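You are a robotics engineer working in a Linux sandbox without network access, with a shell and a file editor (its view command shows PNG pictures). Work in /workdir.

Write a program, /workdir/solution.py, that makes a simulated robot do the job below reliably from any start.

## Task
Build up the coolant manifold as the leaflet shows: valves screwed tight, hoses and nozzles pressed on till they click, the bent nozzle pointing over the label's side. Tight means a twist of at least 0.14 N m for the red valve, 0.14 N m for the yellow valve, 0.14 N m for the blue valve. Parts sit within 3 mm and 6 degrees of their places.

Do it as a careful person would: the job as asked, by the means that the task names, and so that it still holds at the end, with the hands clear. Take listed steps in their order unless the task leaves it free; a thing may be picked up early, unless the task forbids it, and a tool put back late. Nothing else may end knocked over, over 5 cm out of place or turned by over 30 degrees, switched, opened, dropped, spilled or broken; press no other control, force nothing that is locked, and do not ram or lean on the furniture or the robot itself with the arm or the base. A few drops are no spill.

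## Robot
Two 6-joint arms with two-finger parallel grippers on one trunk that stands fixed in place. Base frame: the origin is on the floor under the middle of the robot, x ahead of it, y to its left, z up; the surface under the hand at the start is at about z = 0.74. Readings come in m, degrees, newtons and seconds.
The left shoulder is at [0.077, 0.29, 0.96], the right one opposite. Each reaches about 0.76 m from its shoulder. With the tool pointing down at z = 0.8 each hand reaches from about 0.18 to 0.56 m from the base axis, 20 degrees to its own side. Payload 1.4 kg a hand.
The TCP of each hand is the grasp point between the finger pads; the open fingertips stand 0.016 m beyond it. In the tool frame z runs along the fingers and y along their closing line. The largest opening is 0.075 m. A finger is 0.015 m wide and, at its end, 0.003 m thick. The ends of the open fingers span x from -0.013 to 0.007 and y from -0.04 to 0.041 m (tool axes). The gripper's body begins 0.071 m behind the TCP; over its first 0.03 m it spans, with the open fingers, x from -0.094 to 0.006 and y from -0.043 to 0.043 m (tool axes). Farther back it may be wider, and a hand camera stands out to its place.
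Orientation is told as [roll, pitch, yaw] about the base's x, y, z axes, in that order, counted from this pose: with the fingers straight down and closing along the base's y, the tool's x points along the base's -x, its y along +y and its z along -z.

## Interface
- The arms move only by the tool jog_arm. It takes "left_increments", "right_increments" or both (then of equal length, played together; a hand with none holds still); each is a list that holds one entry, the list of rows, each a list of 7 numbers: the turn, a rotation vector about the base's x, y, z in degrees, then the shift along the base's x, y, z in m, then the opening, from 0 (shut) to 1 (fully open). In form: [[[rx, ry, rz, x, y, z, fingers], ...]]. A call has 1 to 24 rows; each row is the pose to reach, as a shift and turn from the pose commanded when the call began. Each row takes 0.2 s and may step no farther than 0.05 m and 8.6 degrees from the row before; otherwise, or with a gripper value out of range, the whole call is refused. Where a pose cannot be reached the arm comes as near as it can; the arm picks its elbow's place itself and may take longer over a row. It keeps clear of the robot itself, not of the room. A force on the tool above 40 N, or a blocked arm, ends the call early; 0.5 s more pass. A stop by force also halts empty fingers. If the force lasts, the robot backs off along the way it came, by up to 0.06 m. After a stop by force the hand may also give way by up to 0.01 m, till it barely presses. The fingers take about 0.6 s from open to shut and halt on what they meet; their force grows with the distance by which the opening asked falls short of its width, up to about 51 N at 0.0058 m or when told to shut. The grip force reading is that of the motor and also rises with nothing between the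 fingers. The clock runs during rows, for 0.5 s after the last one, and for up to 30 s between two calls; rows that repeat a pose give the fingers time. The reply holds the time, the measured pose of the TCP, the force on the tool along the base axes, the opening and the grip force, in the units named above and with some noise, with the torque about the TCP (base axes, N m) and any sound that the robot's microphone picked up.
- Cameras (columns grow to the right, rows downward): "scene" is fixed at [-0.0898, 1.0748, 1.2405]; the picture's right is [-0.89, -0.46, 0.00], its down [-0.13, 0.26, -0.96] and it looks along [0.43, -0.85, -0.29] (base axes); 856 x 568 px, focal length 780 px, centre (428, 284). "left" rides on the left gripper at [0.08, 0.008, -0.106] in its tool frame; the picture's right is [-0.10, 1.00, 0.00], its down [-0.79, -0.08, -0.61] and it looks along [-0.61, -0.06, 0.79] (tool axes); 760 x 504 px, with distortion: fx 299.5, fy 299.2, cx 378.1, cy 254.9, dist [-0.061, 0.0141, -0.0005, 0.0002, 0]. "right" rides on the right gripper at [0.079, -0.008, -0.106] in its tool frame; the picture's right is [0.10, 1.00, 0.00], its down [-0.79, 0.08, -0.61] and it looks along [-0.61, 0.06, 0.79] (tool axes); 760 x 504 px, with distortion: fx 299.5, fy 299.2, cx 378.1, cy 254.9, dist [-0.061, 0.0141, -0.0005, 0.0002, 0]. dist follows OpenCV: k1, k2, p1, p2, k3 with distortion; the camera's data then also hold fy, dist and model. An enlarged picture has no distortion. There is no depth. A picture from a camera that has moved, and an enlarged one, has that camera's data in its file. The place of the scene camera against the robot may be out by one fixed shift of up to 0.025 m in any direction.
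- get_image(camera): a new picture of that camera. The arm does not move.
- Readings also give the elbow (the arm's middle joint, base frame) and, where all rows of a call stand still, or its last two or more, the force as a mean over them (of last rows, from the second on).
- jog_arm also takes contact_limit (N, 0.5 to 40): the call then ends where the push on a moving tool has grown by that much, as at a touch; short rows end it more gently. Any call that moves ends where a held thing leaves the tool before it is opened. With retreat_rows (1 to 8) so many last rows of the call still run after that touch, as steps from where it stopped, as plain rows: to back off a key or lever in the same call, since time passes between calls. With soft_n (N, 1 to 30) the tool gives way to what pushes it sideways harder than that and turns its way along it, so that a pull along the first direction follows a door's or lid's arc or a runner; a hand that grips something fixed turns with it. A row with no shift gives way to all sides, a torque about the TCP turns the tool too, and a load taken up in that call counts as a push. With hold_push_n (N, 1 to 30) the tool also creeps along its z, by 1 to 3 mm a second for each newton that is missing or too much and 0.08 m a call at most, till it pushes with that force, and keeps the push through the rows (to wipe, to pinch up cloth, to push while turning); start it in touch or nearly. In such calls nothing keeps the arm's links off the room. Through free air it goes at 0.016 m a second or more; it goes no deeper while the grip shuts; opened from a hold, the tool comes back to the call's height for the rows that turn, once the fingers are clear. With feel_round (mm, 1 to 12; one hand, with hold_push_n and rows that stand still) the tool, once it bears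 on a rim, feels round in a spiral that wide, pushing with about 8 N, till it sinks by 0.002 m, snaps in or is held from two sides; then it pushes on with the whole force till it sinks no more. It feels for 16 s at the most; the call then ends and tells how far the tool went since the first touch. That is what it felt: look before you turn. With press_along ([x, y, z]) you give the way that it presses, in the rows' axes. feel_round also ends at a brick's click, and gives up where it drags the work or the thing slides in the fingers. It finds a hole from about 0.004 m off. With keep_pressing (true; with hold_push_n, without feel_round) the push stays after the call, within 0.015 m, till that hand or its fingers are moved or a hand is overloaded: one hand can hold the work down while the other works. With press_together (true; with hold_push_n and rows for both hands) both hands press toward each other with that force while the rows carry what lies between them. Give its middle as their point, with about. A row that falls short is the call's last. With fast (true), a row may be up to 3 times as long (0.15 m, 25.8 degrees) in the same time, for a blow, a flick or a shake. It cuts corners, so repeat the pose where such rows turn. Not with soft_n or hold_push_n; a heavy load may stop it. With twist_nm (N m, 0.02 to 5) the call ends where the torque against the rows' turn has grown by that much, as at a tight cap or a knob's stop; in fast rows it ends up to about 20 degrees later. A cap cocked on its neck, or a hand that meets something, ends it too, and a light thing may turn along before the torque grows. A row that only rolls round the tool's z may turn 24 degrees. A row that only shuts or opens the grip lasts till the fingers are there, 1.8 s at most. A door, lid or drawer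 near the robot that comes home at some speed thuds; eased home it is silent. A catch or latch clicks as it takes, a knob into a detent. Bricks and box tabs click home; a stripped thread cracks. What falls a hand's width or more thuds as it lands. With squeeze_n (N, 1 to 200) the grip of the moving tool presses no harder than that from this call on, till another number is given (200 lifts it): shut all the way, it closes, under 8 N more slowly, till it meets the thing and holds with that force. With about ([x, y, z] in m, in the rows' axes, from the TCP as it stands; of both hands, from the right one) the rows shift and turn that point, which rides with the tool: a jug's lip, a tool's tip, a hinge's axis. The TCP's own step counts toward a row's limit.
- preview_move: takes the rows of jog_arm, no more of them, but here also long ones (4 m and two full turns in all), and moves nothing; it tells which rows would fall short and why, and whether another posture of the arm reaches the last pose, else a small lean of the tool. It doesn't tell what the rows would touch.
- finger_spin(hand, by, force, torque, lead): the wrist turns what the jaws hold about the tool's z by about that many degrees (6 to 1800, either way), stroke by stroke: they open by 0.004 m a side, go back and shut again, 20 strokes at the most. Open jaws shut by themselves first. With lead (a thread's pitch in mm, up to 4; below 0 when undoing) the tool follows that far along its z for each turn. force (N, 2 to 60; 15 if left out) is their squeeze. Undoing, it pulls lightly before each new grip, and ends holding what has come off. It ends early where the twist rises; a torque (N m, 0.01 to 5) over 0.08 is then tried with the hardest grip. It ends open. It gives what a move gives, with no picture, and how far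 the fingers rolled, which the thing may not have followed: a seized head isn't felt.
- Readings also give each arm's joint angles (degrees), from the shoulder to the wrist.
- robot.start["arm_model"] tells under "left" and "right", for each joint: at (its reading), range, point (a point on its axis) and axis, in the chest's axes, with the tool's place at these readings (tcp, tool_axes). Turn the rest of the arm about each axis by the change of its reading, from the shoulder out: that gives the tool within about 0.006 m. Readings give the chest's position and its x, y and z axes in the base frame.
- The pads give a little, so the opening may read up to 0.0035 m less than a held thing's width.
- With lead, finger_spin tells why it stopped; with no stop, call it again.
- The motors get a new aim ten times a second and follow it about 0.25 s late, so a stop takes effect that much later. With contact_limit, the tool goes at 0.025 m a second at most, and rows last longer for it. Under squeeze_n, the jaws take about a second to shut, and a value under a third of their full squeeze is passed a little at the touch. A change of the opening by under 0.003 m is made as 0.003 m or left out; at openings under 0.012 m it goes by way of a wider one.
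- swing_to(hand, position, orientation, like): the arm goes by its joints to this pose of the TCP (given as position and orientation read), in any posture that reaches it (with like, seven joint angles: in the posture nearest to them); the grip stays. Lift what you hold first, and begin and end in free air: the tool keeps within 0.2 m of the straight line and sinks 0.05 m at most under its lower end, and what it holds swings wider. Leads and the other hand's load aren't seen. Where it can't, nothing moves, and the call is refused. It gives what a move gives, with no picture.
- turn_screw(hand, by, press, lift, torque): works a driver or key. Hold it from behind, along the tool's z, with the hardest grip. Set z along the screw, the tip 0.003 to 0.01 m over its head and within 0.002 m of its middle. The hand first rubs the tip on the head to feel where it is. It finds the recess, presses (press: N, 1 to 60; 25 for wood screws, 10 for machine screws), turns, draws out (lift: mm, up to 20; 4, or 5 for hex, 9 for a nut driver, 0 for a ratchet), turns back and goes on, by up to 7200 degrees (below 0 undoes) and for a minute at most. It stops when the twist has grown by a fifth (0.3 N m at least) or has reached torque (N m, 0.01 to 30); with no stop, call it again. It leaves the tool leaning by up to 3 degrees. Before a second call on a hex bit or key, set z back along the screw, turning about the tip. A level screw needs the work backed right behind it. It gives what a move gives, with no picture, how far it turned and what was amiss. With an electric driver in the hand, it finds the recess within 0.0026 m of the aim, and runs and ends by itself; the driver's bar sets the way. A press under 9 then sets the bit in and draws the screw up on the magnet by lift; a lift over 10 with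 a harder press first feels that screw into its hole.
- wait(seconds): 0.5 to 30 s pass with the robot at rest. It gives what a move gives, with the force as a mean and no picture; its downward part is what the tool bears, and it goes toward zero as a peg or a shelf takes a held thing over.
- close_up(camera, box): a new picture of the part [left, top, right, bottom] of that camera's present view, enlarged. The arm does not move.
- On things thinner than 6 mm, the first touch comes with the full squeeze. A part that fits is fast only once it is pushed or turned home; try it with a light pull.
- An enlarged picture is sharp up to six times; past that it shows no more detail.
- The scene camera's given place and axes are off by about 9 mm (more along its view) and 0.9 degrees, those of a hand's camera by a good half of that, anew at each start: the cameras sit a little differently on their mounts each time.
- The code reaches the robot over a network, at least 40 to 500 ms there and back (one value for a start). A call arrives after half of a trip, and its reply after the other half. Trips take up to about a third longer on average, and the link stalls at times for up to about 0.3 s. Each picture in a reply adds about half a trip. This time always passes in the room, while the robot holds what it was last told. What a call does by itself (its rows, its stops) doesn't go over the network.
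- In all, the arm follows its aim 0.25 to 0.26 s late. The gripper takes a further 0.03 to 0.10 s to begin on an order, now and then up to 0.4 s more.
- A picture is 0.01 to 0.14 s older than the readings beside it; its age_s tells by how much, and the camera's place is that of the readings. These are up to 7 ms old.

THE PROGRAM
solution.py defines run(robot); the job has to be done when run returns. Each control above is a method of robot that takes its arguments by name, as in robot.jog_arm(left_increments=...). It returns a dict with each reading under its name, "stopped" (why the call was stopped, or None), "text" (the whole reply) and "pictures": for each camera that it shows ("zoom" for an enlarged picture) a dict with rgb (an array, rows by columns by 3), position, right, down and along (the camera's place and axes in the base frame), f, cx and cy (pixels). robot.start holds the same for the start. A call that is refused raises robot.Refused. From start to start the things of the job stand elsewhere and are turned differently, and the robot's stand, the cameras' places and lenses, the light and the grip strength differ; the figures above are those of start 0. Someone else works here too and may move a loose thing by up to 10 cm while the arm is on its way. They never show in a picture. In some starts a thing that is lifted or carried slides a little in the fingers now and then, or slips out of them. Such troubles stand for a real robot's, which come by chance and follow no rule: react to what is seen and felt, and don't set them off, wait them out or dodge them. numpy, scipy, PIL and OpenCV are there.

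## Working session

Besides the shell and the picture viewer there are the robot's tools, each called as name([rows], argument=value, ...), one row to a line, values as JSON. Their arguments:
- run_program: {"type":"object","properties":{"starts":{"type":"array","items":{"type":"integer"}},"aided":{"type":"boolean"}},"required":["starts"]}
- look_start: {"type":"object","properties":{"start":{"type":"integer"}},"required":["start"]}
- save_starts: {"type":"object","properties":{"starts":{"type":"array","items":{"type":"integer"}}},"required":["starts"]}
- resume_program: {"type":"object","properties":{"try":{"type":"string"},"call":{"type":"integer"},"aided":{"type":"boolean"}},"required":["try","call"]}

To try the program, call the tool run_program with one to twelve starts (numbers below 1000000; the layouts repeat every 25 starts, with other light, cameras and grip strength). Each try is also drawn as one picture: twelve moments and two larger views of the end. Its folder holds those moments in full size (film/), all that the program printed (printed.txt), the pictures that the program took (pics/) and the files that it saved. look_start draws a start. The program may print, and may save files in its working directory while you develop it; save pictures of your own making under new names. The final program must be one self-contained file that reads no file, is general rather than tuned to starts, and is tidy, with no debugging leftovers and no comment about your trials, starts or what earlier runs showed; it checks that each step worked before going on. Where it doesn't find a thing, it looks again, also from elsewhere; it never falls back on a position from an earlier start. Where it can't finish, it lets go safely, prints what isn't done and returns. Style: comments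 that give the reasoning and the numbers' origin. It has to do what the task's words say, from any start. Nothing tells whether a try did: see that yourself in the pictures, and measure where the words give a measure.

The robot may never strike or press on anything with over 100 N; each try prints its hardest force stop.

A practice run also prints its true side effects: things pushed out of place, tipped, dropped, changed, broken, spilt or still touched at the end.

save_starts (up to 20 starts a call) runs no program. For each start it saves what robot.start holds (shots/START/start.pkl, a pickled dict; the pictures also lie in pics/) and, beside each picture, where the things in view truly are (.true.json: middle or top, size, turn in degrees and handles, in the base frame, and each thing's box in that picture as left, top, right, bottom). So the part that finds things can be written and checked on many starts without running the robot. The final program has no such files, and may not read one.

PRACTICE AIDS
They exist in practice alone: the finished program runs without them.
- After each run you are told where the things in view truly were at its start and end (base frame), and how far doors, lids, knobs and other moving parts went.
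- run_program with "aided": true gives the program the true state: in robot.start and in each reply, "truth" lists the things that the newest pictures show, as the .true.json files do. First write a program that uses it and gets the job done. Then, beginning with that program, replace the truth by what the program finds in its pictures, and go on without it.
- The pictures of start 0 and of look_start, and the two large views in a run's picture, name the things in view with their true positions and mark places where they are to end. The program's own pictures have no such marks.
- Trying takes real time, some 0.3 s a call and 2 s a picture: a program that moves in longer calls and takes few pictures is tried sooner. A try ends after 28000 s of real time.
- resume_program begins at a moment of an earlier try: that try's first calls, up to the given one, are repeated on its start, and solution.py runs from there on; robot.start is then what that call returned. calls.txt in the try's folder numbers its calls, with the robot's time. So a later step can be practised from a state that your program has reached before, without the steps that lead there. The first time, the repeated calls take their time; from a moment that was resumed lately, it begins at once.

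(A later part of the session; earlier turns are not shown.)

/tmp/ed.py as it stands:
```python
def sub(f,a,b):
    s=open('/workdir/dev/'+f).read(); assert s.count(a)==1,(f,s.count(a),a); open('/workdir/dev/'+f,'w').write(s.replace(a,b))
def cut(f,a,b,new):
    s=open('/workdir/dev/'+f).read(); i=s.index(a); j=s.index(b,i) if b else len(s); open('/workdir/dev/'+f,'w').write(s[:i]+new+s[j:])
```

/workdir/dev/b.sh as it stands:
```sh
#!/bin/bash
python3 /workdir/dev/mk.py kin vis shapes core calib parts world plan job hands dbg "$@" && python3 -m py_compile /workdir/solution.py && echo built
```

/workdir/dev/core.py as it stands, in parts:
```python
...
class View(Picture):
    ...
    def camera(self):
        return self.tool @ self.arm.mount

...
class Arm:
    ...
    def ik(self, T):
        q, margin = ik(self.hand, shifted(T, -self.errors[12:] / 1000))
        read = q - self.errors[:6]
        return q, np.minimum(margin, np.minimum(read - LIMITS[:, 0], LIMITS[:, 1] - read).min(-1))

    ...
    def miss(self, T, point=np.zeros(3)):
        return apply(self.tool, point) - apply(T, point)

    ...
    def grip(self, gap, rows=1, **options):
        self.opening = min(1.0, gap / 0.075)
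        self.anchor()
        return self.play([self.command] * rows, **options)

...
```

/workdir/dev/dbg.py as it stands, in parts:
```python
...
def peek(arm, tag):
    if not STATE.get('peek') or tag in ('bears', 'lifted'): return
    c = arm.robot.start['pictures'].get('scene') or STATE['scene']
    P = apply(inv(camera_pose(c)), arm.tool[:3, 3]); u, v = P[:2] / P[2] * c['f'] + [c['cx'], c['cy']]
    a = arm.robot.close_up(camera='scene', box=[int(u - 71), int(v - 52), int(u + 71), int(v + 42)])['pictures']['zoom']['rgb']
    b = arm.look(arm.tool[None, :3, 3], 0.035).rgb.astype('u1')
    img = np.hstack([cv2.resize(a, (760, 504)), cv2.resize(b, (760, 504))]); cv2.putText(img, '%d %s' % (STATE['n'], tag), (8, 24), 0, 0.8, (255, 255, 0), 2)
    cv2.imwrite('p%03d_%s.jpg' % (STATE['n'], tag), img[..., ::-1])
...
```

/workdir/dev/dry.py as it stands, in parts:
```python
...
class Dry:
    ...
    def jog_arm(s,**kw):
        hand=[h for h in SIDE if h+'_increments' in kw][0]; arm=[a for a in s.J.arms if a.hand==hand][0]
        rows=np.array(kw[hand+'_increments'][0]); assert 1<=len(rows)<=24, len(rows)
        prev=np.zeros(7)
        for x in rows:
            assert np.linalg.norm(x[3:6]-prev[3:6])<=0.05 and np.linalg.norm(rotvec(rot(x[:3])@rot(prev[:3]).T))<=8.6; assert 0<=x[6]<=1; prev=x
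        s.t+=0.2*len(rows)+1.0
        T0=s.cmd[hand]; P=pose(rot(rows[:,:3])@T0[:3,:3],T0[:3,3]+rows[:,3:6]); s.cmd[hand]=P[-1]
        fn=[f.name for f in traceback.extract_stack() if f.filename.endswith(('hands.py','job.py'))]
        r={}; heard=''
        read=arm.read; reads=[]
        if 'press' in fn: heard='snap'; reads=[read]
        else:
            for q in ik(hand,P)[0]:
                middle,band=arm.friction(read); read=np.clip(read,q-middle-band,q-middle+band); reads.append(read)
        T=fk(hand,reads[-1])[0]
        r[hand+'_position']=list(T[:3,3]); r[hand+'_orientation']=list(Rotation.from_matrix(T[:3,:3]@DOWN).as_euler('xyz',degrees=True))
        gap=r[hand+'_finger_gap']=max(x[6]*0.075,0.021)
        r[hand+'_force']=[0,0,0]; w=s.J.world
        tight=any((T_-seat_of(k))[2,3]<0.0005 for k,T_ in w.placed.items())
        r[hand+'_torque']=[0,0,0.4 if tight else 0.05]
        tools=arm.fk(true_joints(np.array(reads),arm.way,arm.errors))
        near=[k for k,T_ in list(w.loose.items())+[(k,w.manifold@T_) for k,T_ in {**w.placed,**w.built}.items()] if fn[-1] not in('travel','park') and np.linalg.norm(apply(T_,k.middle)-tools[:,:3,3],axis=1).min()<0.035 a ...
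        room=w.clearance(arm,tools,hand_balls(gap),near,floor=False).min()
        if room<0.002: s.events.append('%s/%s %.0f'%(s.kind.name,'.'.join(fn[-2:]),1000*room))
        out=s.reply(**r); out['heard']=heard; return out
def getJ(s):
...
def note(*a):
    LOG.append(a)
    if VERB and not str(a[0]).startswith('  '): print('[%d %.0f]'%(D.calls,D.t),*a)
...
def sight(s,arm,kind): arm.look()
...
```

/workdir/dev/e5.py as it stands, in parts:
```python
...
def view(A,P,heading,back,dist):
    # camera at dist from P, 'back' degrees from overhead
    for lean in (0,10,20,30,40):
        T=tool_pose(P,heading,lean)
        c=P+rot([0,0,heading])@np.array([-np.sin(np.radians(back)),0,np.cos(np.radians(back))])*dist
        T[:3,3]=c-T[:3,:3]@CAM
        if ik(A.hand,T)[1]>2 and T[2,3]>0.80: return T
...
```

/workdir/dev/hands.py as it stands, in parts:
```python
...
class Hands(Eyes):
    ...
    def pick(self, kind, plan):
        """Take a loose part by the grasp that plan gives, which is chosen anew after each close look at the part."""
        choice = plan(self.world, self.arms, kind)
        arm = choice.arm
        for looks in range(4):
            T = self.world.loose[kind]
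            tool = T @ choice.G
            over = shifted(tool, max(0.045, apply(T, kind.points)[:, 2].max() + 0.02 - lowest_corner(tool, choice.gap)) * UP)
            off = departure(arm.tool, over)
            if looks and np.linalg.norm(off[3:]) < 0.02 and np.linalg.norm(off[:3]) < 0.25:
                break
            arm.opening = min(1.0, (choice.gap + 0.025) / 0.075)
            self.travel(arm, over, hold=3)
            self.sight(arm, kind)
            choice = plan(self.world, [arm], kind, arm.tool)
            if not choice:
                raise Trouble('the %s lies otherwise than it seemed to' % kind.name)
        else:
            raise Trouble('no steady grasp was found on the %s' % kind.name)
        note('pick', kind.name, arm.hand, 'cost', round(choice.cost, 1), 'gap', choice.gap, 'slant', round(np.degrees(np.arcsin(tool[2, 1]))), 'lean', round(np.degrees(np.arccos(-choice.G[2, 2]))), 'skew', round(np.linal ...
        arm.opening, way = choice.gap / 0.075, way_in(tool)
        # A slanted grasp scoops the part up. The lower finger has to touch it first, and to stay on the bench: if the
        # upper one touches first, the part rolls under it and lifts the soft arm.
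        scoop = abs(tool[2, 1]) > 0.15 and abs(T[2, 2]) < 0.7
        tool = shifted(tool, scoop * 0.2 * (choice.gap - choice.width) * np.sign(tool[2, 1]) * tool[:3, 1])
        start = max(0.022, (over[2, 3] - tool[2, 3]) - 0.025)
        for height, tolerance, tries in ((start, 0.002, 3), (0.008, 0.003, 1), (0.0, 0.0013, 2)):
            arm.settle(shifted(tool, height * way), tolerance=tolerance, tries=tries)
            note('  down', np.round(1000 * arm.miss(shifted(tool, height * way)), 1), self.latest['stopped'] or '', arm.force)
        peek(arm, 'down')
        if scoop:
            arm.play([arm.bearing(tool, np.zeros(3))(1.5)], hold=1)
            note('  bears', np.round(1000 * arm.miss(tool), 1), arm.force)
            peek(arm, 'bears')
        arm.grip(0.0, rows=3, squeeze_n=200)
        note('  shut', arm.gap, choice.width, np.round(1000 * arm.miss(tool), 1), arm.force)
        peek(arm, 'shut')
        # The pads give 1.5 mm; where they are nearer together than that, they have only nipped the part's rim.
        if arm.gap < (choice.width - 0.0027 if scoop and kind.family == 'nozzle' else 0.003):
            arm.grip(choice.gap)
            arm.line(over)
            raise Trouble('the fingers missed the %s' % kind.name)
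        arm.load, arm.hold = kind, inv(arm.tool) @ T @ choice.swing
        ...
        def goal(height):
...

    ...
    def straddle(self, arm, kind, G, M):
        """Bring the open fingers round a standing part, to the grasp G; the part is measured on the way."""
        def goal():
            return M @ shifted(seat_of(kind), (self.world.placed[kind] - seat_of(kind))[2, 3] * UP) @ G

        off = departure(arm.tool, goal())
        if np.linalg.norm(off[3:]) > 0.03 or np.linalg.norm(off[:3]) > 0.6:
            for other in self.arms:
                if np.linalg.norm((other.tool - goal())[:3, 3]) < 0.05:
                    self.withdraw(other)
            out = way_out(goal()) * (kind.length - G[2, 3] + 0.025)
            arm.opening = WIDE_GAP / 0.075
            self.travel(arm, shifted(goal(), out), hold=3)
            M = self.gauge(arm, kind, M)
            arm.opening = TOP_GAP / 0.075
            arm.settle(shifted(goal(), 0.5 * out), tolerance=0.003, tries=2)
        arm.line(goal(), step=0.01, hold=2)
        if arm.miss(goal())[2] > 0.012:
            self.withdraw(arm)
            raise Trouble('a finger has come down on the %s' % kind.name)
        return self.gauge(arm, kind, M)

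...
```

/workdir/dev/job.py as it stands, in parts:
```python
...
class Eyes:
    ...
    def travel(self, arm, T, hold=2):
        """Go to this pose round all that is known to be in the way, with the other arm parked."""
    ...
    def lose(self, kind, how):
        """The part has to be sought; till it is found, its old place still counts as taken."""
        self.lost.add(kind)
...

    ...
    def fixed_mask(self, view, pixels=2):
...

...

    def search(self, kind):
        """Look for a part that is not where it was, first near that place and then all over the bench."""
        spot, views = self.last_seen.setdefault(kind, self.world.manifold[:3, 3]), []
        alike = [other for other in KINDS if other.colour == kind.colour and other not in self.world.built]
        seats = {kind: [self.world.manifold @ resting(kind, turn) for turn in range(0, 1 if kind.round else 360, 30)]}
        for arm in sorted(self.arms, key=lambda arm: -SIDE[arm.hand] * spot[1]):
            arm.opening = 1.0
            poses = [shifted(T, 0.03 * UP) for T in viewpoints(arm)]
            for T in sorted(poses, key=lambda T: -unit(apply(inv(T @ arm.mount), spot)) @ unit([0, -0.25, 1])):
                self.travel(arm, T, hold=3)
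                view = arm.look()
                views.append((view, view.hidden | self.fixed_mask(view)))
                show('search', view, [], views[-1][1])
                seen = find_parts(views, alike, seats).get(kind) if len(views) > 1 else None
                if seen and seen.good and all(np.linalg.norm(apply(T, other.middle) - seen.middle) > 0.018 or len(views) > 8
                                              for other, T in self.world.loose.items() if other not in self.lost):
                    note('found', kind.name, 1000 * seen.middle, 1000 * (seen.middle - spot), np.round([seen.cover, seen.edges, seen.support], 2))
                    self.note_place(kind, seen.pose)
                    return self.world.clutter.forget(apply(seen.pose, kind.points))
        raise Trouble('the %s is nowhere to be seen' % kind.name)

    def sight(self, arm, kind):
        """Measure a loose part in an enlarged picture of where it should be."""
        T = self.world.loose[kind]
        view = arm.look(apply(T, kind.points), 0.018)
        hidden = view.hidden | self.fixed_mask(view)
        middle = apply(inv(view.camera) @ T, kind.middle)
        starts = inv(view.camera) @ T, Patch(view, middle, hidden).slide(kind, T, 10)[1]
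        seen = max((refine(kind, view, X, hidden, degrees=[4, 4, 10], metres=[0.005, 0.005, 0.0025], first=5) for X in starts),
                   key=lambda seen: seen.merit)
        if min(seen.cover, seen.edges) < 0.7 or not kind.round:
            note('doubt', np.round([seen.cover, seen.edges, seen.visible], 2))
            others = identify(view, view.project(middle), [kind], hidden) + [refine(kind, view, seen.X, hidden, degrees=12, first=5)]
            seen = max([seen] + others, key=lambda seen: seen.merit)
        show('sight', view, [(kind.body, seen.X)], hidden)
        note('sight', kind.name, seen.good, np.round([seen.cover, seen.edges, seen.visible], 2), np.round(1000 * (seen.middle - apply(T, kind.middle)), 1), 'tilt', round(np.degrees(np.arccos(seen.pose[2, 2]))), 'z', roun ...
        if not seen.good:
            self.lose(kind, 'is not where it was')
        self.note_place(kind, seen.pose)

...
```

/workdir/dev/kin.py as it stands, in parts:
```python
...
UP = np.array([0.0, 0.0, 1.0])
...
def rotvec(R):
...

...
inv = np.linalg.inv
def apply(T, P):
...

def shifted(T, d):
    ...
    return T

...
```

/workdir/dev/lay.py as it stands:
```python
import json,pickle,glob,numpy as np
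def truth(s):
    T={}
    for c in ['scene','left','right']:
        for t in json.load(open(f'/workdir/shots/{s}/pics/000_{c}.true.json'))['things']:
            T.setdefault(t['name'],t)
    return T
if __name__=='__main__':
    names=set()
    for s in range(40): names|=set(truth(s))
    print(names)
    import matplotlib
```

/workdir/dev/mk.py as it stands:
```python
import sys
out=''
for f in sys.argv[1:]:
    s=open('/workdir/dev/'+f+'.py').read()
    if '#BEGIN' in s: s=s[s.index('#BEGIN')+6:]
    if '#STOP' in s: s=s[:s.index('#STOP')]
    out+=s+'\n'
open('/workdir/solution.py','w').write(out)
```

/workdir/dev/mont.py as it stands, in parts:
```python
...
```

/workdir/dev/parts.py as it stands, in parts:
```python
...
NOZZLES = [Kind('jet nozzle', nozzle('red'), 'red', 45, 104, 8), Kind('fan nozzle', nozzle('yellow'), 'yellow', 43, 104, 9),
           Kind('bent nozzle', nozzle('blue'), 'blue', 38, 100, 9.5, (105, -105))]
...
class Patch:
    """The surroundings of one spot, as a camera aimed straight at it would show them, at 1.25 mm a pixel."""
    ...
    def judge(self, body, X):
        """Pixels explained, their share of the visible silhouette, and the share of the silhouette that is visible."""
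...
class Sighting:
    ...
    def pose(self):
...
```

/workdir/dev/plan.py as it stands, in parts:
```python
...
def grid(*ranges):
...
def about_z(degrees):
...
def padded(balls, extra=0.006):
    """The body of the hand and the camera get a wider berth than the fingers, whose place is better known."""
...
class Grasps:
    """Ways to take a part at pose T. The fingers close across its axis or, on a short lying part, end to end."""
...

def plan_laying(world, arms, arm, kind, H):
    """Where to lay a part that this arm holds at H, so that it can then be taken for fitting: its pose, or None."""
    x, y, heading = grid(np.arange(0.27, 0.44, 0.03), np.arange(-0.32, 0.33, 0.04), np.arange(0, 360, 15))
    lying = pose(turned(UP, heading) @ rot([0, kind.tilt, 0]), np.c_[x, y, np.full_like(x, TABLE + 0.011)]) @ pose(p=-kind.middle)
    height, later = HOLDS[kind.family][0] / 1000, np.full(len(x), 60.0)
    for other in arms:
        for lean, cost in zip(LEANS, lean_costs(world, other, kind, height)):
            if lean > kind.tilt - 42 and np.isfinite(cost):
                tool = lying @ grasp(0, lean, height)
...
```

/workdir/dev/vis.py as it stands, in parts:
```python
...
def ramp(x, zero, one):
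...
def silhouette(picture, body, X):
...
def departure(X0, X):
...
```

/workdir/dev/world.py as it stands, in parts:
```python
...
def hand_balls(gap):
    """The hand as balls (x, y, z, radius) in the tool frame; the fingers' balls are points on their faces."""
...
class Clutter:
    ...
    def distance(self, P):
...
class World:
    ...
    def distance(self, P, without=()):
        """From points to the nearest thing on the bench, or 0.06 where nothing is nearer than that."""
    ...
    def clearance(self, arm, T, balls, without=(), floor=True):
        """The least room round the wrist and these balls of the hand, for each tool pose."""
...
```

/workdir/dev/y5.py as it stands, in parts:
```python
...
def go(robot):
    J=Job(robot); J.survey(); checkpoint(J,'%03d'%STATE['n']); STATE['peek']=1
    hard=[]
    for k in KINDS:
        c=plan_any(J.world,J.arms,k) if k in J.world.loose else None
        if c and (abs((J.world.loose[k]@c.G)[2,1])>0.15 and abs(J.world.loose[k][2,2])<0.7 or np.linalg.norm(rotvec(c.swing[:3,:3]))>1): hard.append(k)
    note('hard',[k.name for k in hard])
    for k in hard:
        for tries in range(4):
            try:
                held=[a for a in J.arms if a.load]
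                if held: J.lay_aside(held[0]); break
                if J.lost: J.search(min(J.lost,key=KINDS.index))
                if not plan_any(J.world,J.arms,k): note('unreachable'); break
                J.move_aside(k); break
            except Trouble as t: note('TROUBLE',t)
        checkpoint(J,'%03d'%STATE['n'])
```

View /tmp/m.png

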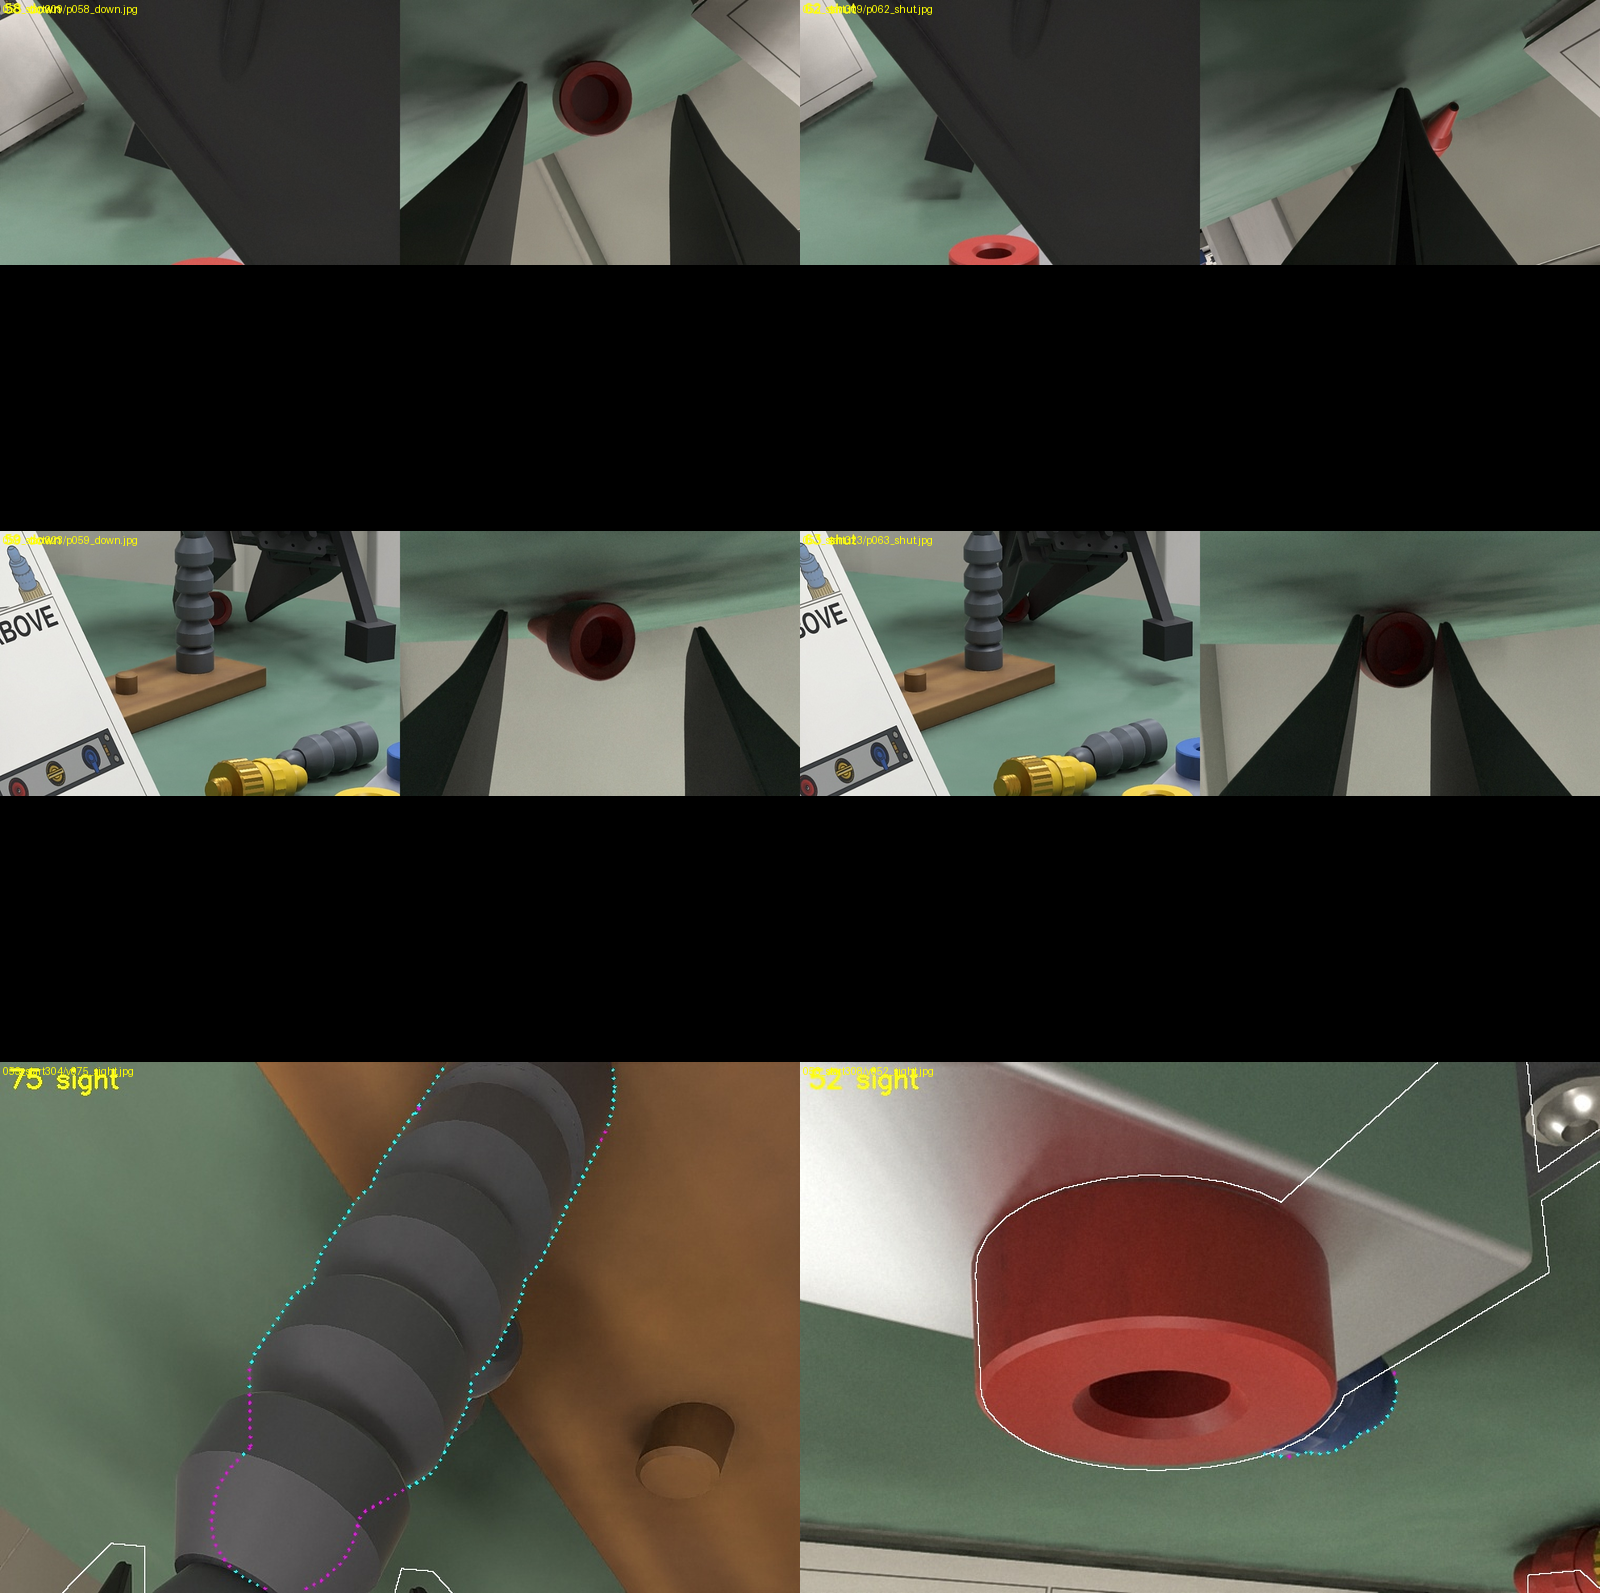

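```bash
cd /workdir/dev; cat > /tmp/e.py <<'EOF'
import sys; sys.path.insert(0,'/tmp')
from ed import *
sub('hands.py','''            peek(arm, 'bears')
''','''            for gap in np.arange(choice.gap - 0.004, choice.width - 0.002, -0.004):
                arm.grip(gap)
                note('  closing', arm.gap, np.round(1000 * arm.miss(tool), 1), self.latest[arm.hand + '_gripper_force'])
            peek(arm, 'closing')
''')
cut('hands.py','            off = departure(arm.tool, over)\n','            self.sight(arm, kind)','''            outlook = plan_outlook(self.world, arm, kind, over)
            if looks and near(arm.tool, outlook):
                break
            arm.opening = min(1.0, (choice.gap + 0.025) / 0.075)
            self.travel(arm, outlook, hold=3)
''')
sub('hands.py',"""        note('pick', kind.name""","""        if not near(arm.tool, over):
            self.travel(arm, over)
        note('pick', kind.name""")
sub('hands.py',"            choice = plan(self.world, [arm], kind, arm.tool)","            choice = plan(self.world, [arm], kind, over)")
sub('hands.py','#BEGIN\n','''#BEGIN
def near(T0, T1, metres=0.02, degrees=14):
    off = departure(T0, T1)
    return np.linalg.norm(off[3:]) < metres and np.degrees(np.linalg.norm(off[:3])) < degrees


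''')
sub('hands.py','''        off = departure(arm.tool, goal())
        if np.linalg.norm(off[3:]) > 0.03 or np.linalg.norm(off[:3]) > 0.6:
''','''        if not near(arm.tool, goal(), 0.03, 35):
''')
sub('plan.py','def plan_laying(','''def in_sight(world, arm, tool, kind, T, without):
    """For each tool pose, the share of the axis of a part at T that nothing hides from the hand's camera."""
    eye, axis = (tool @ arm.mount)[:, None, None, :3, 3], apply(T, np.outer(np.linspace(0.1, 0.9, 5) * kind.length, UP))
    rays = axis + (eye - axis) * np.linspace(0.06, 0.9, 22)[:, None, None]
    return ramp(world.distance(rays, without).min(1), -0.003, 0.005).mean(1)


def plan_outlook(world, arm, kind, over):
    """Where to look at a part from: from over it, where the errors are those of the grasp, unless that view is blocked."""
    T = world.loose[kind]
    turn, lift = grid((0, -20, 20, -40, 40, -70, 70), (0, 0.04, 0.08))
    middle = pose(p=apply(T, kind.middle))
    tool = shifted(middle @ about_z(turn) @ inv(middle) @ over, np.outer(lift, UP))
    cost = 0.01 * np.abs(turn) + 8 * lift + 3 * ramp(in_sight(world, arm, tool, kind, T, [kind]), 0.7, 0)
    cost[1:][(arm.ik(tool[1:])[1] < 2) | (world.clearance(arm, tool[1:], padded(hand_balls(0.075))) < 0.008)] = np.inf
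    return tool[cost.argmin()]


def plan_laying(''')
cut('job.py','        hidden = view.hidden | self.fixed_mask(view)\n        middle = apply(inv(view.camera) @ T','        starts = inv(view','''        hidden, middle = view.hidden | self.fixed_mask(view), apply(inv(view.camera) @ T, kind.middle)
        for other, place in self.world.loose.items():
            X = inv(view.camera) @ place
            if other is not kind and (other.colour == kind.colour or apply(X, other.middle)[2] < middle[2] - 0.025):
                hidden |= silhouette(view, other.body, X)
        if Patch(view, middle, hidden).judge(kind.body, inv(view.camera) @ T)[2] < 0.25:
            note('sight', kind.name, 'hidden')
            return
''')
sub('job.py','''        if not seen.good:
            self.lose(kind, 'is not where it was')''','''        if not seen.good or self.mistaken(seen):
            self.lose(kind, 'is not where it was')''')
sub('job.py','''                if seen and seen.good and all(np.linalg.norm(apply(T, other.middle) - seen.middle) > 0.018 or len(views) > 8
                                              for other, T in self.world.loose.items() if other not in self.lost):''','''                if seen and seen.good and seen.support > 80 and (len(views) > 8 or not self.mistaken(seen)):''')
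sub('job.py','    def search(self','''    def mistaken(self, seen):
        """Whether this is where another part of that colour is known to lie; parts are 22 mm thick."""
        return any(np.linalg.norm(apply(T, other.middle) - seen.middle) < 0.018 for other, T in self.world.loose.items()
                   if other is not seen.kind and other.colour == seen.kind.colour and other not in self.lost)

    def search(self''')
EOF
python3 /tmp/e.py; grep -h 'found' ../runs/04[4-8]*/out.txt ../runs/053*/out.txt | cut -c1-160
cat > /tmp/st2.py <<'EOF'
import sys; sys.path.insert(0,'/workdir/dev')
from dry import *
np.set_printoptions(precision=1,suppress=True,linewidth=200)
import lay
for s,k in ((19,NOZZLES[1]),(9,NOZZLES[0])):
    J,D=getJ(s); T=J.world.loose[k]; print(1000*apply(T,k.middle),T[:3,2].round(2)*100,[ (n,t['centre']) for n,t in lay.truth(s).items() if 'leaf' in n or 'board' in n or n==k.name or 'medium' in n])
    g=Grasps(k,T,(-30,-15,0,15,30)); arm=J.arms[1]; tool=T@g.G
    m=arm.ik(tool)[1]; m2=arm.ik(shifted(tool,0.045*UP))[1]
    balls=padded(hand_balls(0.036)); low=(apply(tool,balls[:,:3])[...,2]-balls[:,3]-g.floor).min(-1); low0=(apply(tool,hand_balls(0.036)[:,:3])[...,2]-hand_balls(0.036)[:,3]-g.floor).min(-1)
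    room=J.world.clearance(arm,tool,balls,[k],floor=False)
    sl=np.degrees(np.arcsin(tool[:,2,1])); sk=np.linalg.norm(rotvec(g.swing[:,:3,:3]),axis=1)
    ok=(low0>-0.006)
    for i in np.argsort(np.where(ok,-m+g.cost,1e9))[:12]: print('m %.1f %.1f low %.1f %.1f room %.1f slant %.0f skew %.0f lean %.0f tool lean %.0f cost %.1f'%(m[i],m2[i],1000*low[i],1000*low0[i],1000*room[i],sl[i],sk[i],g.lean[i],np.degrees(np.arccos(-tool[i,2,2])),g.cost[i]),arm.ik(tool[i])[0])
EOF
python3 /tmp/st2.py
```

```text
[299 717s] found long hose [ 553.05 -300.19  796.83] [-1.97 -1.12 -0.47] [  0.75   1.   641.2 ]
[305 732s] found long hose [ 556.18 -298.14  797.54] [3.13 2.05 0.7 ] [  0.82   0.96 426.94]
[309 645s] found long hose [ 557.91 -502.43  796.56] [-0.41 -2.14  0.28] [  0.65   1.   537.67]
[315 658s] found long hose [ 558.88 -501.91  796.47] [ 0.97  0.52 -0.09] [  0.66   1.   536.62]
[99 189s] found red valve [257.33 207.12 751.4 ] [-35.86  11.91 -62.61] [  0.7    0.91 396.4 ]
[250 518s] found blue valve [548.59 400.39 751.74] [  0.79  -0.87 -59.61] [  0.73   0.89 340.99]
[283 573s] found blue valve [364.92 317.96 752.02] [  6.22   7.34 -54.72] [  0.57   0.91 259.03]
[461 959s] found medium hose [ 552.04 -471.53  750.67] [ -1.07  -0.81 -67.86] [  0.79   0.86 408.97]
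[724 1348s] found jet nozzle [342.19 -20.42 748.13] [ 41.42   3.79 -22.82] [  0.84   0.96 247.87]
[837 1518s] found jet nozzle [429.46 -58.95 747.35] [  11.86 -130.38 -221.08] [  0.87   0.98 323.72]
[579 1036s] found fan nozzle [ 526.14 -169.78  749.65] [  45.26  -42.71 -147.02] [  0.77   0.93 179.75]
[627 1115s] found fan nozzle [605.54  -6.71 749.29] [ 124.56  121.08 -147.99] [  0.89   0.97 351.21]
[762 1323s] found bent nozzle [ 580.22 -133.29  758.09] [  96.7    69.23 -153.42] [  0.8    1.   255.53]
[539 977s] found jet nozzle [479.05 -53.56 926.81] [-2.22  0.79  5.5 ] [  0.72   0.96 158.01]
[662 1169s] found bent nozzle [ 478.21 -200.33  904.25] [ -4.97  -7.45 -29.37] [  0.76   0.9  223.27]
[678 1195s] found bent nozzle [ 478.87 -199.9   904.69] [ -5.19  -6.33 -28.75] [  0.78   0.9  221.73]
[128 294s] found yellow valve [640.84  10.8  752.25] [37.86 -4.05  4.69] [  0.62   0.79 245.83]
[395 742s] found short hose [ 664.82 -133.67  750.56] [ 146.25  -57.84 -116.31] [  0.66   0.76 202.54]
[464 840s] found medium hose [ 689.17 -360.44  751.23] [ 63.21 198.8    0.64] [ 0.55  0.64 98.8 ]
[544 960s] found jet nozzle [ 535.65 -239.5   747.65] [ -6.68  39.45 -74.07] [  0.86   0.96 238.19]
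[559 984s] found jet nozzle [582.58 -34.26 748.16] [ 31.49 200.26 -77.81] [  0.73   0.95 203.13]
[567 997s] found jet nozzle [583.43 -31.43 747.53] [ 0.85  2.83 -0.62] [  0.78   1.   304.33]
[582 1023s] found jet nozzle [582.85 -30.28 747.38] [-0.58  1.15 -0.16] [  0.81   0.93 273.1 ]
[604 1059s] found jet nozzle [439.38 322.53 748.44] [   5.33  412.53 -464.3 ] [  0.83   0.88 170.05]
[412 831s] found medium hose [ 294.33 -412.76  752.48] [ 25.95 -93.01  -0.12] [  0.8    0.93 460.28]
[468 919s] found jet nozzle [369.03 189.41 747.51] [ 32.21  25.13 -79.55] [  0.79   1.   331.89]
[561 1074s] found fan nozzle [474.54 -29.74 893.92] [-1.31 -0.47  5.86] [  0.82   0.99 264.17]
[80 158s] found red valve [333.46 240.51 752.23] [ -6.94  30.5  -41.52] [  0.74   0.96 524.51]
[152 301s] found yellow valve [ 439.14 -150.93  752.06] [102.84 -95.7  -55.71] [  0.85   1.   548.85]
[435 810s] found medium hose [645.92 551.93 751.37] [-95.59 872.01   4.41] [ 0.56  0.58 26.17]
[443 826s] found medium hose [837.58 154.93 751.9 ] [ 191.66 -397.      0.53] [ 0.94  0.57 75.24]
[252 501s] found blue valve [514.33 170.46 752.74] [-36.03  -1.65 -65.91] [  0.67   0.92 416.22]
[270 532s] found blue valve [279.18 -23.17 752.12] [-19.78 -22.39 -45.46] [  0.66   0.86 284.32]
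[392 782s] found medium hose [ 557.31 -340.77  751.08] [-42.1  -33.63   0.14] [  0.74   0.86 312.29]
[58 123s] found blue valve [523.25  86.2  752.82] [-1.65  2.05 -0.08] [  0.68   0.9  253.83]
[70 118s] found jet nozzle [ 770.16 -282.91  747.18] [ 48.06 -29.08   3.09] [  0.72   0.98 211.12]
[ 783.2 -250.5  748.4] [-89. -40. -23.] [('fan nozzle', [0.806, -0.253, 0.749]), ('medium jointed hose', [0.702, -0.279, 0.751]), ('hose board', [0.579, -0.317, 0.751])]
m -5.8 -5.5 low -11.1 -5.1 room -21.7 slant -12 skew 0 lean -50 tool lean 54 cost 2.8 [  3.3  93.4  13.8  18.8  -7.9 -20.1]
m -2.0 -1.4 low -10.9 -4.9 room -20.8 slant -18 skew 0 lean -50 tool lean 56 cost 7.3 [  4.8  94.   13.8  16.5  -2.4 -23. ]
m -7.0 -6.7 low -11.1 -5.1 room -23.7 slant -12 skew 0 lean -50 tool lean 54 cost 2.7 [  3.4  93.4  13.8  18.8  -7.9 -20.1]
m -3.3 -2.7 low -10.9 -4.9 room -23.4 slant -18 skew 0 lean -50 tool lean 56 cost 6.8 [  4.9  94.   13.8  16.5  -2.4 -22.9]
m -10.1 -9.9 low -11.8 -5.8 room -19.9 slant -6 skew 0 lean -50 tool lean 54 cost 0.7 [  1.9  93.   13.8  20.9 -13.5 -17.4]
m -11.3 -11.1 low -11.8 -5.8 room -20.5 slant -6 skew 0 lean -50 tool lean 54 cost 0.7 [  2.   93.   13.8  20.9 -13.4 -17.4]
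m -8.2 -7.9 low -11.8 -5.8 room -7.8 slant -6 skew 15 lean -50 tool lean 54 cost 4.4 [ 4.8 93.1 13.8 19.5  0.9 -6.6]
m 1.2 2.1 low -11.3 -5.3 room -19.5 slant -23 skew 0 lean -50 tool lean 58 cost 14.4 [  6.4  89.3  25.    8.    3.  -26. ]
m -6.9 -6.5 low -11.1 -5.1 room -3.3 slant -12 skew 15 lean -50 tool lean 54 cost 6.5 [ 6.4 93.4 13.8 18.7  6.7 -9.6]
m -9.5 -9.2 low -11.8 -5.8 room -9.1 slant -6 skew 15 lean -50 tool lean 54 cost 4.4 [ 4.8 93.1 13.8 19.6  0.9 -6.6]
m -0.7 0.8 low -11.3 -5.3 room -22.1 slant -23 skew 0 lean -50 tool lean 58 cost 13.4 [  6.4  94.8  13.8  13.8   3.1 -26. ]
m -8.1 -7.8 low -11.1 -5.1 room -4.9 slant -12 skew 15 lean -50 tool lean 54 cost 6.4 [ 6.4 93.4 13.8 18.7  6.8 -9.5]
[ 717.3 -261.   747.4] [ 29. -92. -25.] [('jet nozzle', [0.724, -0.26, 0.748]), ('medium jointed hose', [0.469, -0.131, 0.751]), ('hose board', [0.555, -0.341, 0.751])]
m 17.6 17.5 low -6.0 -0.0 room -29.5 slant 1 skew 0 lean nan tool lean 51 cost 8.2 [  0.9  71.7  56.3   2.3 -11.8  -9.2]
m 9.1 8.4 low 0.8 0.8 room -18.5 slant 0 skew 0 lean nan tool lean 46 cost 8.1 [  1.1  76.   44.3  15.1 -11.7 -11. ]
m 15.7 15.3 low 1.4 1.4 room -22.0 slant 8 skew 0 lean nan tool lean 49 cost 16.9 [  0.1  72.   54.    6.3 -12.3  -0.2]
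m 12.7 12.5 low -4.6 1.3 room -21.5 slant 7 skew 0 lean nan tool lean 52 cost 15.3 [ -2.2  74.5  49.8   8.6 -24.  -12. ]
m 25.7 26.0 low -2.7 -2.7 room -1.1 slant 29 skew 30 lean 155 tool lean 54 cost 28.8 [ 9.9 68.3 65.4 -1.5 29.8 60.8]
m 19.5 19.4 low -2.0 -2.0 room -4.0 slant 23 skew 30 lean 155 tool lean 53 cost 22.6 [10.4 70.6 58.6  5.6 31.5 57. ]
m 13.0 12.7 low -1.4 -1.4 room -7.1 slant 17 skew 30 lean 155 tool lean 52 cost 17.9 [10.9 74.  50.3 13.3 33.2 53.3]
m 31.6 32.3 low -3.3 -3.3 room 1.7 slant 35 skew 30 lean 155 tool lean 56 cost 36.4 [ 9.5 66.6 71.1 -8.3 28.3 64.6]
m 23.1 22.9 low -2.7 -2.7 room 0.1 slant 29 skew 30 lean 150 tool lean 50 cost 28.8 [ 8.4 68.4 62.7  3.3 24.3 60.8]
m 16.3 15.7 low -2.0 -2.0 room -1.7 slant 23 skew 30 lean 150 tool lean 49 cost 22.6 [ 9.  71.3 54.7 11.4 26.3 57.3]
m 29.7 29.9 low -3.3 -3.3 room 1.8 slant 35 skew 30 lean 150 tool lean 52 cost 36.5 [ 7.8 66.4 69.2 -4.4 22.5 64.5]
m 6.4 5.5 low 1.4 1.4 room -10.0 slant 7 skew 0 lean nan tool lean 44 cost 14.5 [  0.3  77.5  39.4  20.2 -12.1  -2. ]
```

```bash
cd /workdir/dev; echo 053_start309 053_start304 053_start308 >> resume.txt; (sed -n '1,/^def truth/p' y2.py | head -n -1; tail -n +2 y5.py | sed "s/    J=Job(robot); J.survey(); checkpoint(J,'%03d'%STATE\['n'\]); STATE\['peek'\]=1/    if robot.start['time']>1: J=resume(robot); STATE['scene']=robot.get_image(camera='scene')['pictures']['scene']; robot.start=dict(robot.start,pictures={})\n    else: J=Job(robot); J.survey(); checkpoint(J,'%03d'%STATE['n'])\n    STATE['peek']=1/") > y6.py; mv y6.py y5.py; ./b.sh y5
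```

```text
built
```

resume_program(try="053_start309", call=49)

```text
start 309: the program ran to its end; ended at 152 s after 82 calls; force stops 0; side effects: none; picture: runs/054_start309/film.png
truly, at the start (base frame, m): red valve middle [0.478, 0.078, 0.753], turned -71.0 degrees; long jointed hose middle [0.53, -0.396, 0.798], turned -114.0 degrees; jet nozzle middle [0.724, -0.26, 0.748], turned -74.0 degrees; yellow valve middle [0.586, 0.274, 0.753], turned 109.0 degrees; short jointed hose middle [0.427, -0.203, 0.751], turned 128.0 degrees; fan nozzle middle [0.608, -0.177, 0.749], turned 36.0 degrees; blue valve middle [0.448, -0.034, 0.753], turned -167.0 degrees; medium jointed hose middle [0.469, -0.131, 0.751], turned -174.0 degrees; bent nozzle middle [0.417, -0.116, 0.749], turned -104.0 degrees; hose board middle [0.555, -0.341, 0.751], turned -114.0 degrees; valve block middle [0.52, 0.23, 0.748], turned -90.0 degrees
truly, at the end (base frame, m): red valve middle [0.478, 0.078, 0.753], turned -71.0 degrees; long jointed hose middle [0.53, -0.396, 0.798], turned -114.0 degrees; jet nozzle middle [0.423, -0.316, 0.748], turned -10.0 degrees; yellow valve middle [0.586, 0.274, 0.753], turned 109.0 degrees; short jointed hose middle [0.427, -0.203, 0.751], turned 128.0 degrees; fan nozzle middle [0.608, -0.177, 0.749], turned 36.0 degrees; blue valve middle [0.448, -0.034, 0.753], turned -167.0 degrees; medium jointed hose middle [0.469, -0.131, 0.751], turned -174.0 degrees; bent nozzle middle [0.417, -0.116, 0.749], turned -104.0 degrees; hose board middle [0.555, -0.341, 0.751], turned -114.0 degrees; scrap tray middle [0.51, 0.46, 0.754], turned -90.0 degrees; cone head middle [0.49, 0.62, 0.784], turned -90.0 degrees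; valve block middle [0.52, 0.23, 0.748], turned -90.0 degrees; rusty bearing middle [0.59, 0.63, 0.746], turned -90.0 degrees
```

resume_program(try="053_start304", call=49)

```text
start 304: the program ran to its end; ended at 142 s after 37 calls; force stops 0; side effects: none; picture: runs/055_start304/film.png
truly, at the start (base frame, m): red valve middle [0.62, -0.205, 0.753], turned -20.0 degrees; long jointed hose middle [0.638, -0.405, 0.798], turned -91.0 degrees; jet nozzle middle [0.538, -0.293, 0.748], turned -85.0 degrees; yellow valve middle [0.577, 0.006, 0.753], turned -149.0 degrees; short jointed hose middle [0.449, -0.011, 0.751], turned -62.0 degrees; fan nozzle middle [0.511, -0.489, 0.749], turned -26.0 degrees; blue valve middle [0.36, 0.171, 0.753], turned 141.0 degrees; medium jointed hose middle [0.683, -0.375, 0.76], turned 44.0 degrees; bent nozzle middle [0.462, -0.133, 0.749], turned 104.0 degrees; valve block middle [0.52, 0.18, 0.748], turned -90.0 degrees
truly, at the end (base frame, m): red valve middle [0.62, -0.205, 0.753], turned -20.0 degrees; long jointed hose middle [0.638, -0.405, 0.798], turned -91.0 degrees; jet nozzle middle [0.538, -0.293, 0.748], turned -85.0 degrees; yellow valve middle [0.336, 0.034, 0.753], turned -65.0 degrees; short jointed hose middle [0.449, -0.011, 0.751], turned -62.0 degrees; fan nozzle middle [0.511, -0.489, 0.749], turned -26.0 degrees; blue valve middle [0.36, 0.171, 0.753], turned 141.0 degrees; medium jointed hose middle [0.799, -0.31, 0.751], turned 159.0 degrees; bent nozzle middle [0.462, -0.133, 0.749], turned 104.0 degrees; cone head middle [0.49, 0.57, 0.784], turned -90.0 degrees; hose board middle [0.639, -0.345, 0.751], turned -91.0 degrees; scrap tray middle [0.51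, 0.41, 0.754], turned -90.0 degrees; rusty bearing middle [0.59, 0.58, 0.746], turned -90.0 degrees; valve block middle [0.52, 0.18, 0.748], turned -90.0 degrees
```

```bash
cd /workdir/runs; for d in 054_* 055_*; do echo == $d; grep -v ' down \|doubt\|travel missed\|laid' $d/out.txt | cut -c1-150; done
```

```text
== 054_start309
[0 0s] resume 65.8 /workdir/runs/053_start309/ck_049.pkl
[50 66s] hard ['jet nozzle']
[52 71s] sight jet nozzle True [0.8  0.89 1.  ] [ 4.6  6.9 -2.9] tilt 105 z 744.5
[52 71s] pick jet nozzle right cost 24.6 gap 0.043206856587368773 slant 29 lean 146 skew 15 q [14. 79. 42. 22. 43. 78.]
[60 79s]   bears [-0.5 -0.6 -0.2] [-4.8 -1.8  4.5]
[61 80s]   closing 0.0388 [-0.8 -1.1 -1.1] 0.2
[62 81s]   closing 0.0346 [-1.4 -1.4 -2.2] 0.1
[63 82s]   closing 0.0315 [-1.8 -0.4 -2.9] 0.0
[64 83s]   closing 0.0274 [-2.2 -0.9 -3.8] 0.0
[65 84s]   closing 0.0234 [-2.6 -1.2 -4.6] 0.1
[68 86s]   shut 0.0205 0.022 [-2.5 -1.1 -4.8] [-2.3 -0.2  5.1]
[71 88s] STOP stopped in row 7 (right hand): the held thing left the tool; the commanded pose is now the measured one [13. 74. 36. 34. 42. 77.]
[71 88s] TROUBLE the jet nozzle is not in the fingers
[76 94s] found jet nozzle [ 738.17 -255.56  747.81] [ 28.84 -30.39 -62.17] [  0.74   0.98 201.54]
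[78 98s] sight jet nozzle True [0.76 0.89 1.  ] [ 2.4 -0.2 -3.7] tilt 103 z 744.1
[78 98s] pick jet nozzle right cost 29.3 gap 0.05325981830489454 slant -23 lean 72 skew 30 q [ -0.  79.  43.  12. -31. -56.]
[87 107s]   bears [ 0.8 -1.6  1.1] [-5.2 -0.1  6.4]
[88 108s]   closing 0.0486 [ 0.3 -2.1  0.1] 0.2
[89 109s]   closing 0.0456 [ 0.3 -2.  -0.4] 0.2
[90 110s]   closing 0.0414 [-0.5 -2.1 -1.7] 0.1
[91 111s]   closing 0.0372 [-0.5 -2.  -2.2] 0.1
[92 112s]   closing 0.0333 [-1.1 -1.8 -3.1] 0.0
[93 113s]   closing 0.0293 [-2.  -1.6 -3.9] 0.0
[94 114s]   closing 0.0251 [-2.1 -1.7 -4.7] 0.0
[95 115s]   closing 0.0213 [-1.4 -2.4 -4.7] 0.9
[98 117s]   shut 0.0103 0.022 [-0.8 -2.2 -4.5] [-2.4  0.4  5. ]
[102 120s] TROUBLE the fingers missed the jet nozzle
[104 121s] sight jet nozzle True [0.72 0.95 1.  ] [-2.9  6.7  0.7] tilt 103 z 744.8
[104 121s] pick jet nozzle right cost 18.8 gap 0.043206856587368773 slant -17 lean 61 skew 15 q [  1.  81.  38.  15. -24. -44.]
[113 130s]   bears [ 2.3 -2.1 -1.3] [-4.3  0.8  3.9]
[114 131s]   closing 0.0395 [ 1.8 -2.  -2.2] 0.1
[115 132s]   closing 0.0355 [ 1.3 -2.3 -2.7] 0.0
[116 133s]   closing 0.0314 [ 0.7 -2.2 -3.2] 0.0
[117 134s]   closing 0.0274 [-0.2 -2.1 -4. ] 0.0
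[118 135s]   closing 0.0232 [-0.2 -2.1 -4.5] 0.1
[121 137s]   shut 0.0198 0.022 [ 0.1 -2.3 -4.7] [-4.6  0.   5.3]
[124 139s] lay jet nozzle [ 420. -320.  750.] heading -105 q [-18.  44. 105.  40. -48. -96.]
== 055_start304
[0 0s] resume 77.0 /workdir/runs/053_start304/ck_049.pkl
[50 77s] hard ['yellow valve', 'medium hose']
[53 89s] sight yellow valve True [0.8  0.87 0.96] [ 5.2  0.2 -4.2] tilt 95 z 749.4
[53 89s] pick yellow valve left cost 5.9 gap 0.04921145843374725 slant -12 lean 63 skew 15 q [-26.  69.  52.  29.  13.  -1.]
[61 98s]   bears [ 1.5 -0.4  0.5] [0.6 0.5 7.6]
[62 100s]   closing 0.0448 [ 1.6  0.3 -0.2] 0.0
[63 101s]   closing 0.0414 [ 1.5  0.5 -0.6] 0.1
[64 102s]   closing 0.0375 [ 2.   1.7 -1. ] 0.1
[65 103s]   closing 0.0333 [ 2.   2.  -1.5] 0.0
[66 109s]   closing 0.0294 [ 2.1  3.1 -2. ] 1.7
[69 111s]   shut 0.0283 0.0278 [ 1.8  2.9 -2.2] [-1.7  1.8  5.3]
[72 114s] lay yellow valve [330.   40.  753.3] heading -135 q [-51.  42. 100.  45. -32. -98.]
[82 136s] sight medium hose False [0.82 0.47 0.39] [-18.3  15.9  -0.1] tilt 88 z 750.4
[82 136s] TROUBLE the medium hose is not where it was
[86 142s] found medium hose [ 783.51 -300.61  750.34] [99.25 68.44 -0.19] [  0.67   0.95 373.13]
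[86 142s] unreachable
```

```bash
cd /workdir/runs; ls 055_start304 055_start304/film; rm -f /tmp/m.png; python3 ../dev/mont.py 3 620 055_start304/v082_sight.jpg 055_start304/v08[3-6]*search.jpg $(ls 055_start304/film/* | tail -4); grep -A3 '^### 8[01] ' 055_start304/replies.txt | cut -c1-420
```

```text
055_start304:
calls.txt
ck_079.pkl
ck_086.pkl
d053_sight.pkl
d082_sight.pkl
d084_search.pkl
d086_search.pkl
film
film.png
lags.txt
out.txt
p060_down.jpg
p068_closing.jpg
p071_shut.jpg
pics
printed.txt
replies.txt
solution.py
v053_sight.jpg
v082_sight.jpg
v084_search.jpg
v086_search.jpg
votes.npy

055_start304/film:
00_0s.png
01_12s.png
02_22s.png
03_36s.png
04_48s.png
05_59s.png
06_77s.png
07_84s.png
08_97s.png
09_109s.png
10_125s.png
11_142s.png
### 80 jog_arm {} 
 time: 130.6
left_position: [0.2916, 0.4565, 1.0008]
left_orientation: [-2.0, -12.6, 38.9]
--
### 81 jog_arm {} 
 time: 135.8
left_position: [0.2905, 0.455, 0.9998]
left_orientation: [-2.3, -12.4, 38.1]
```

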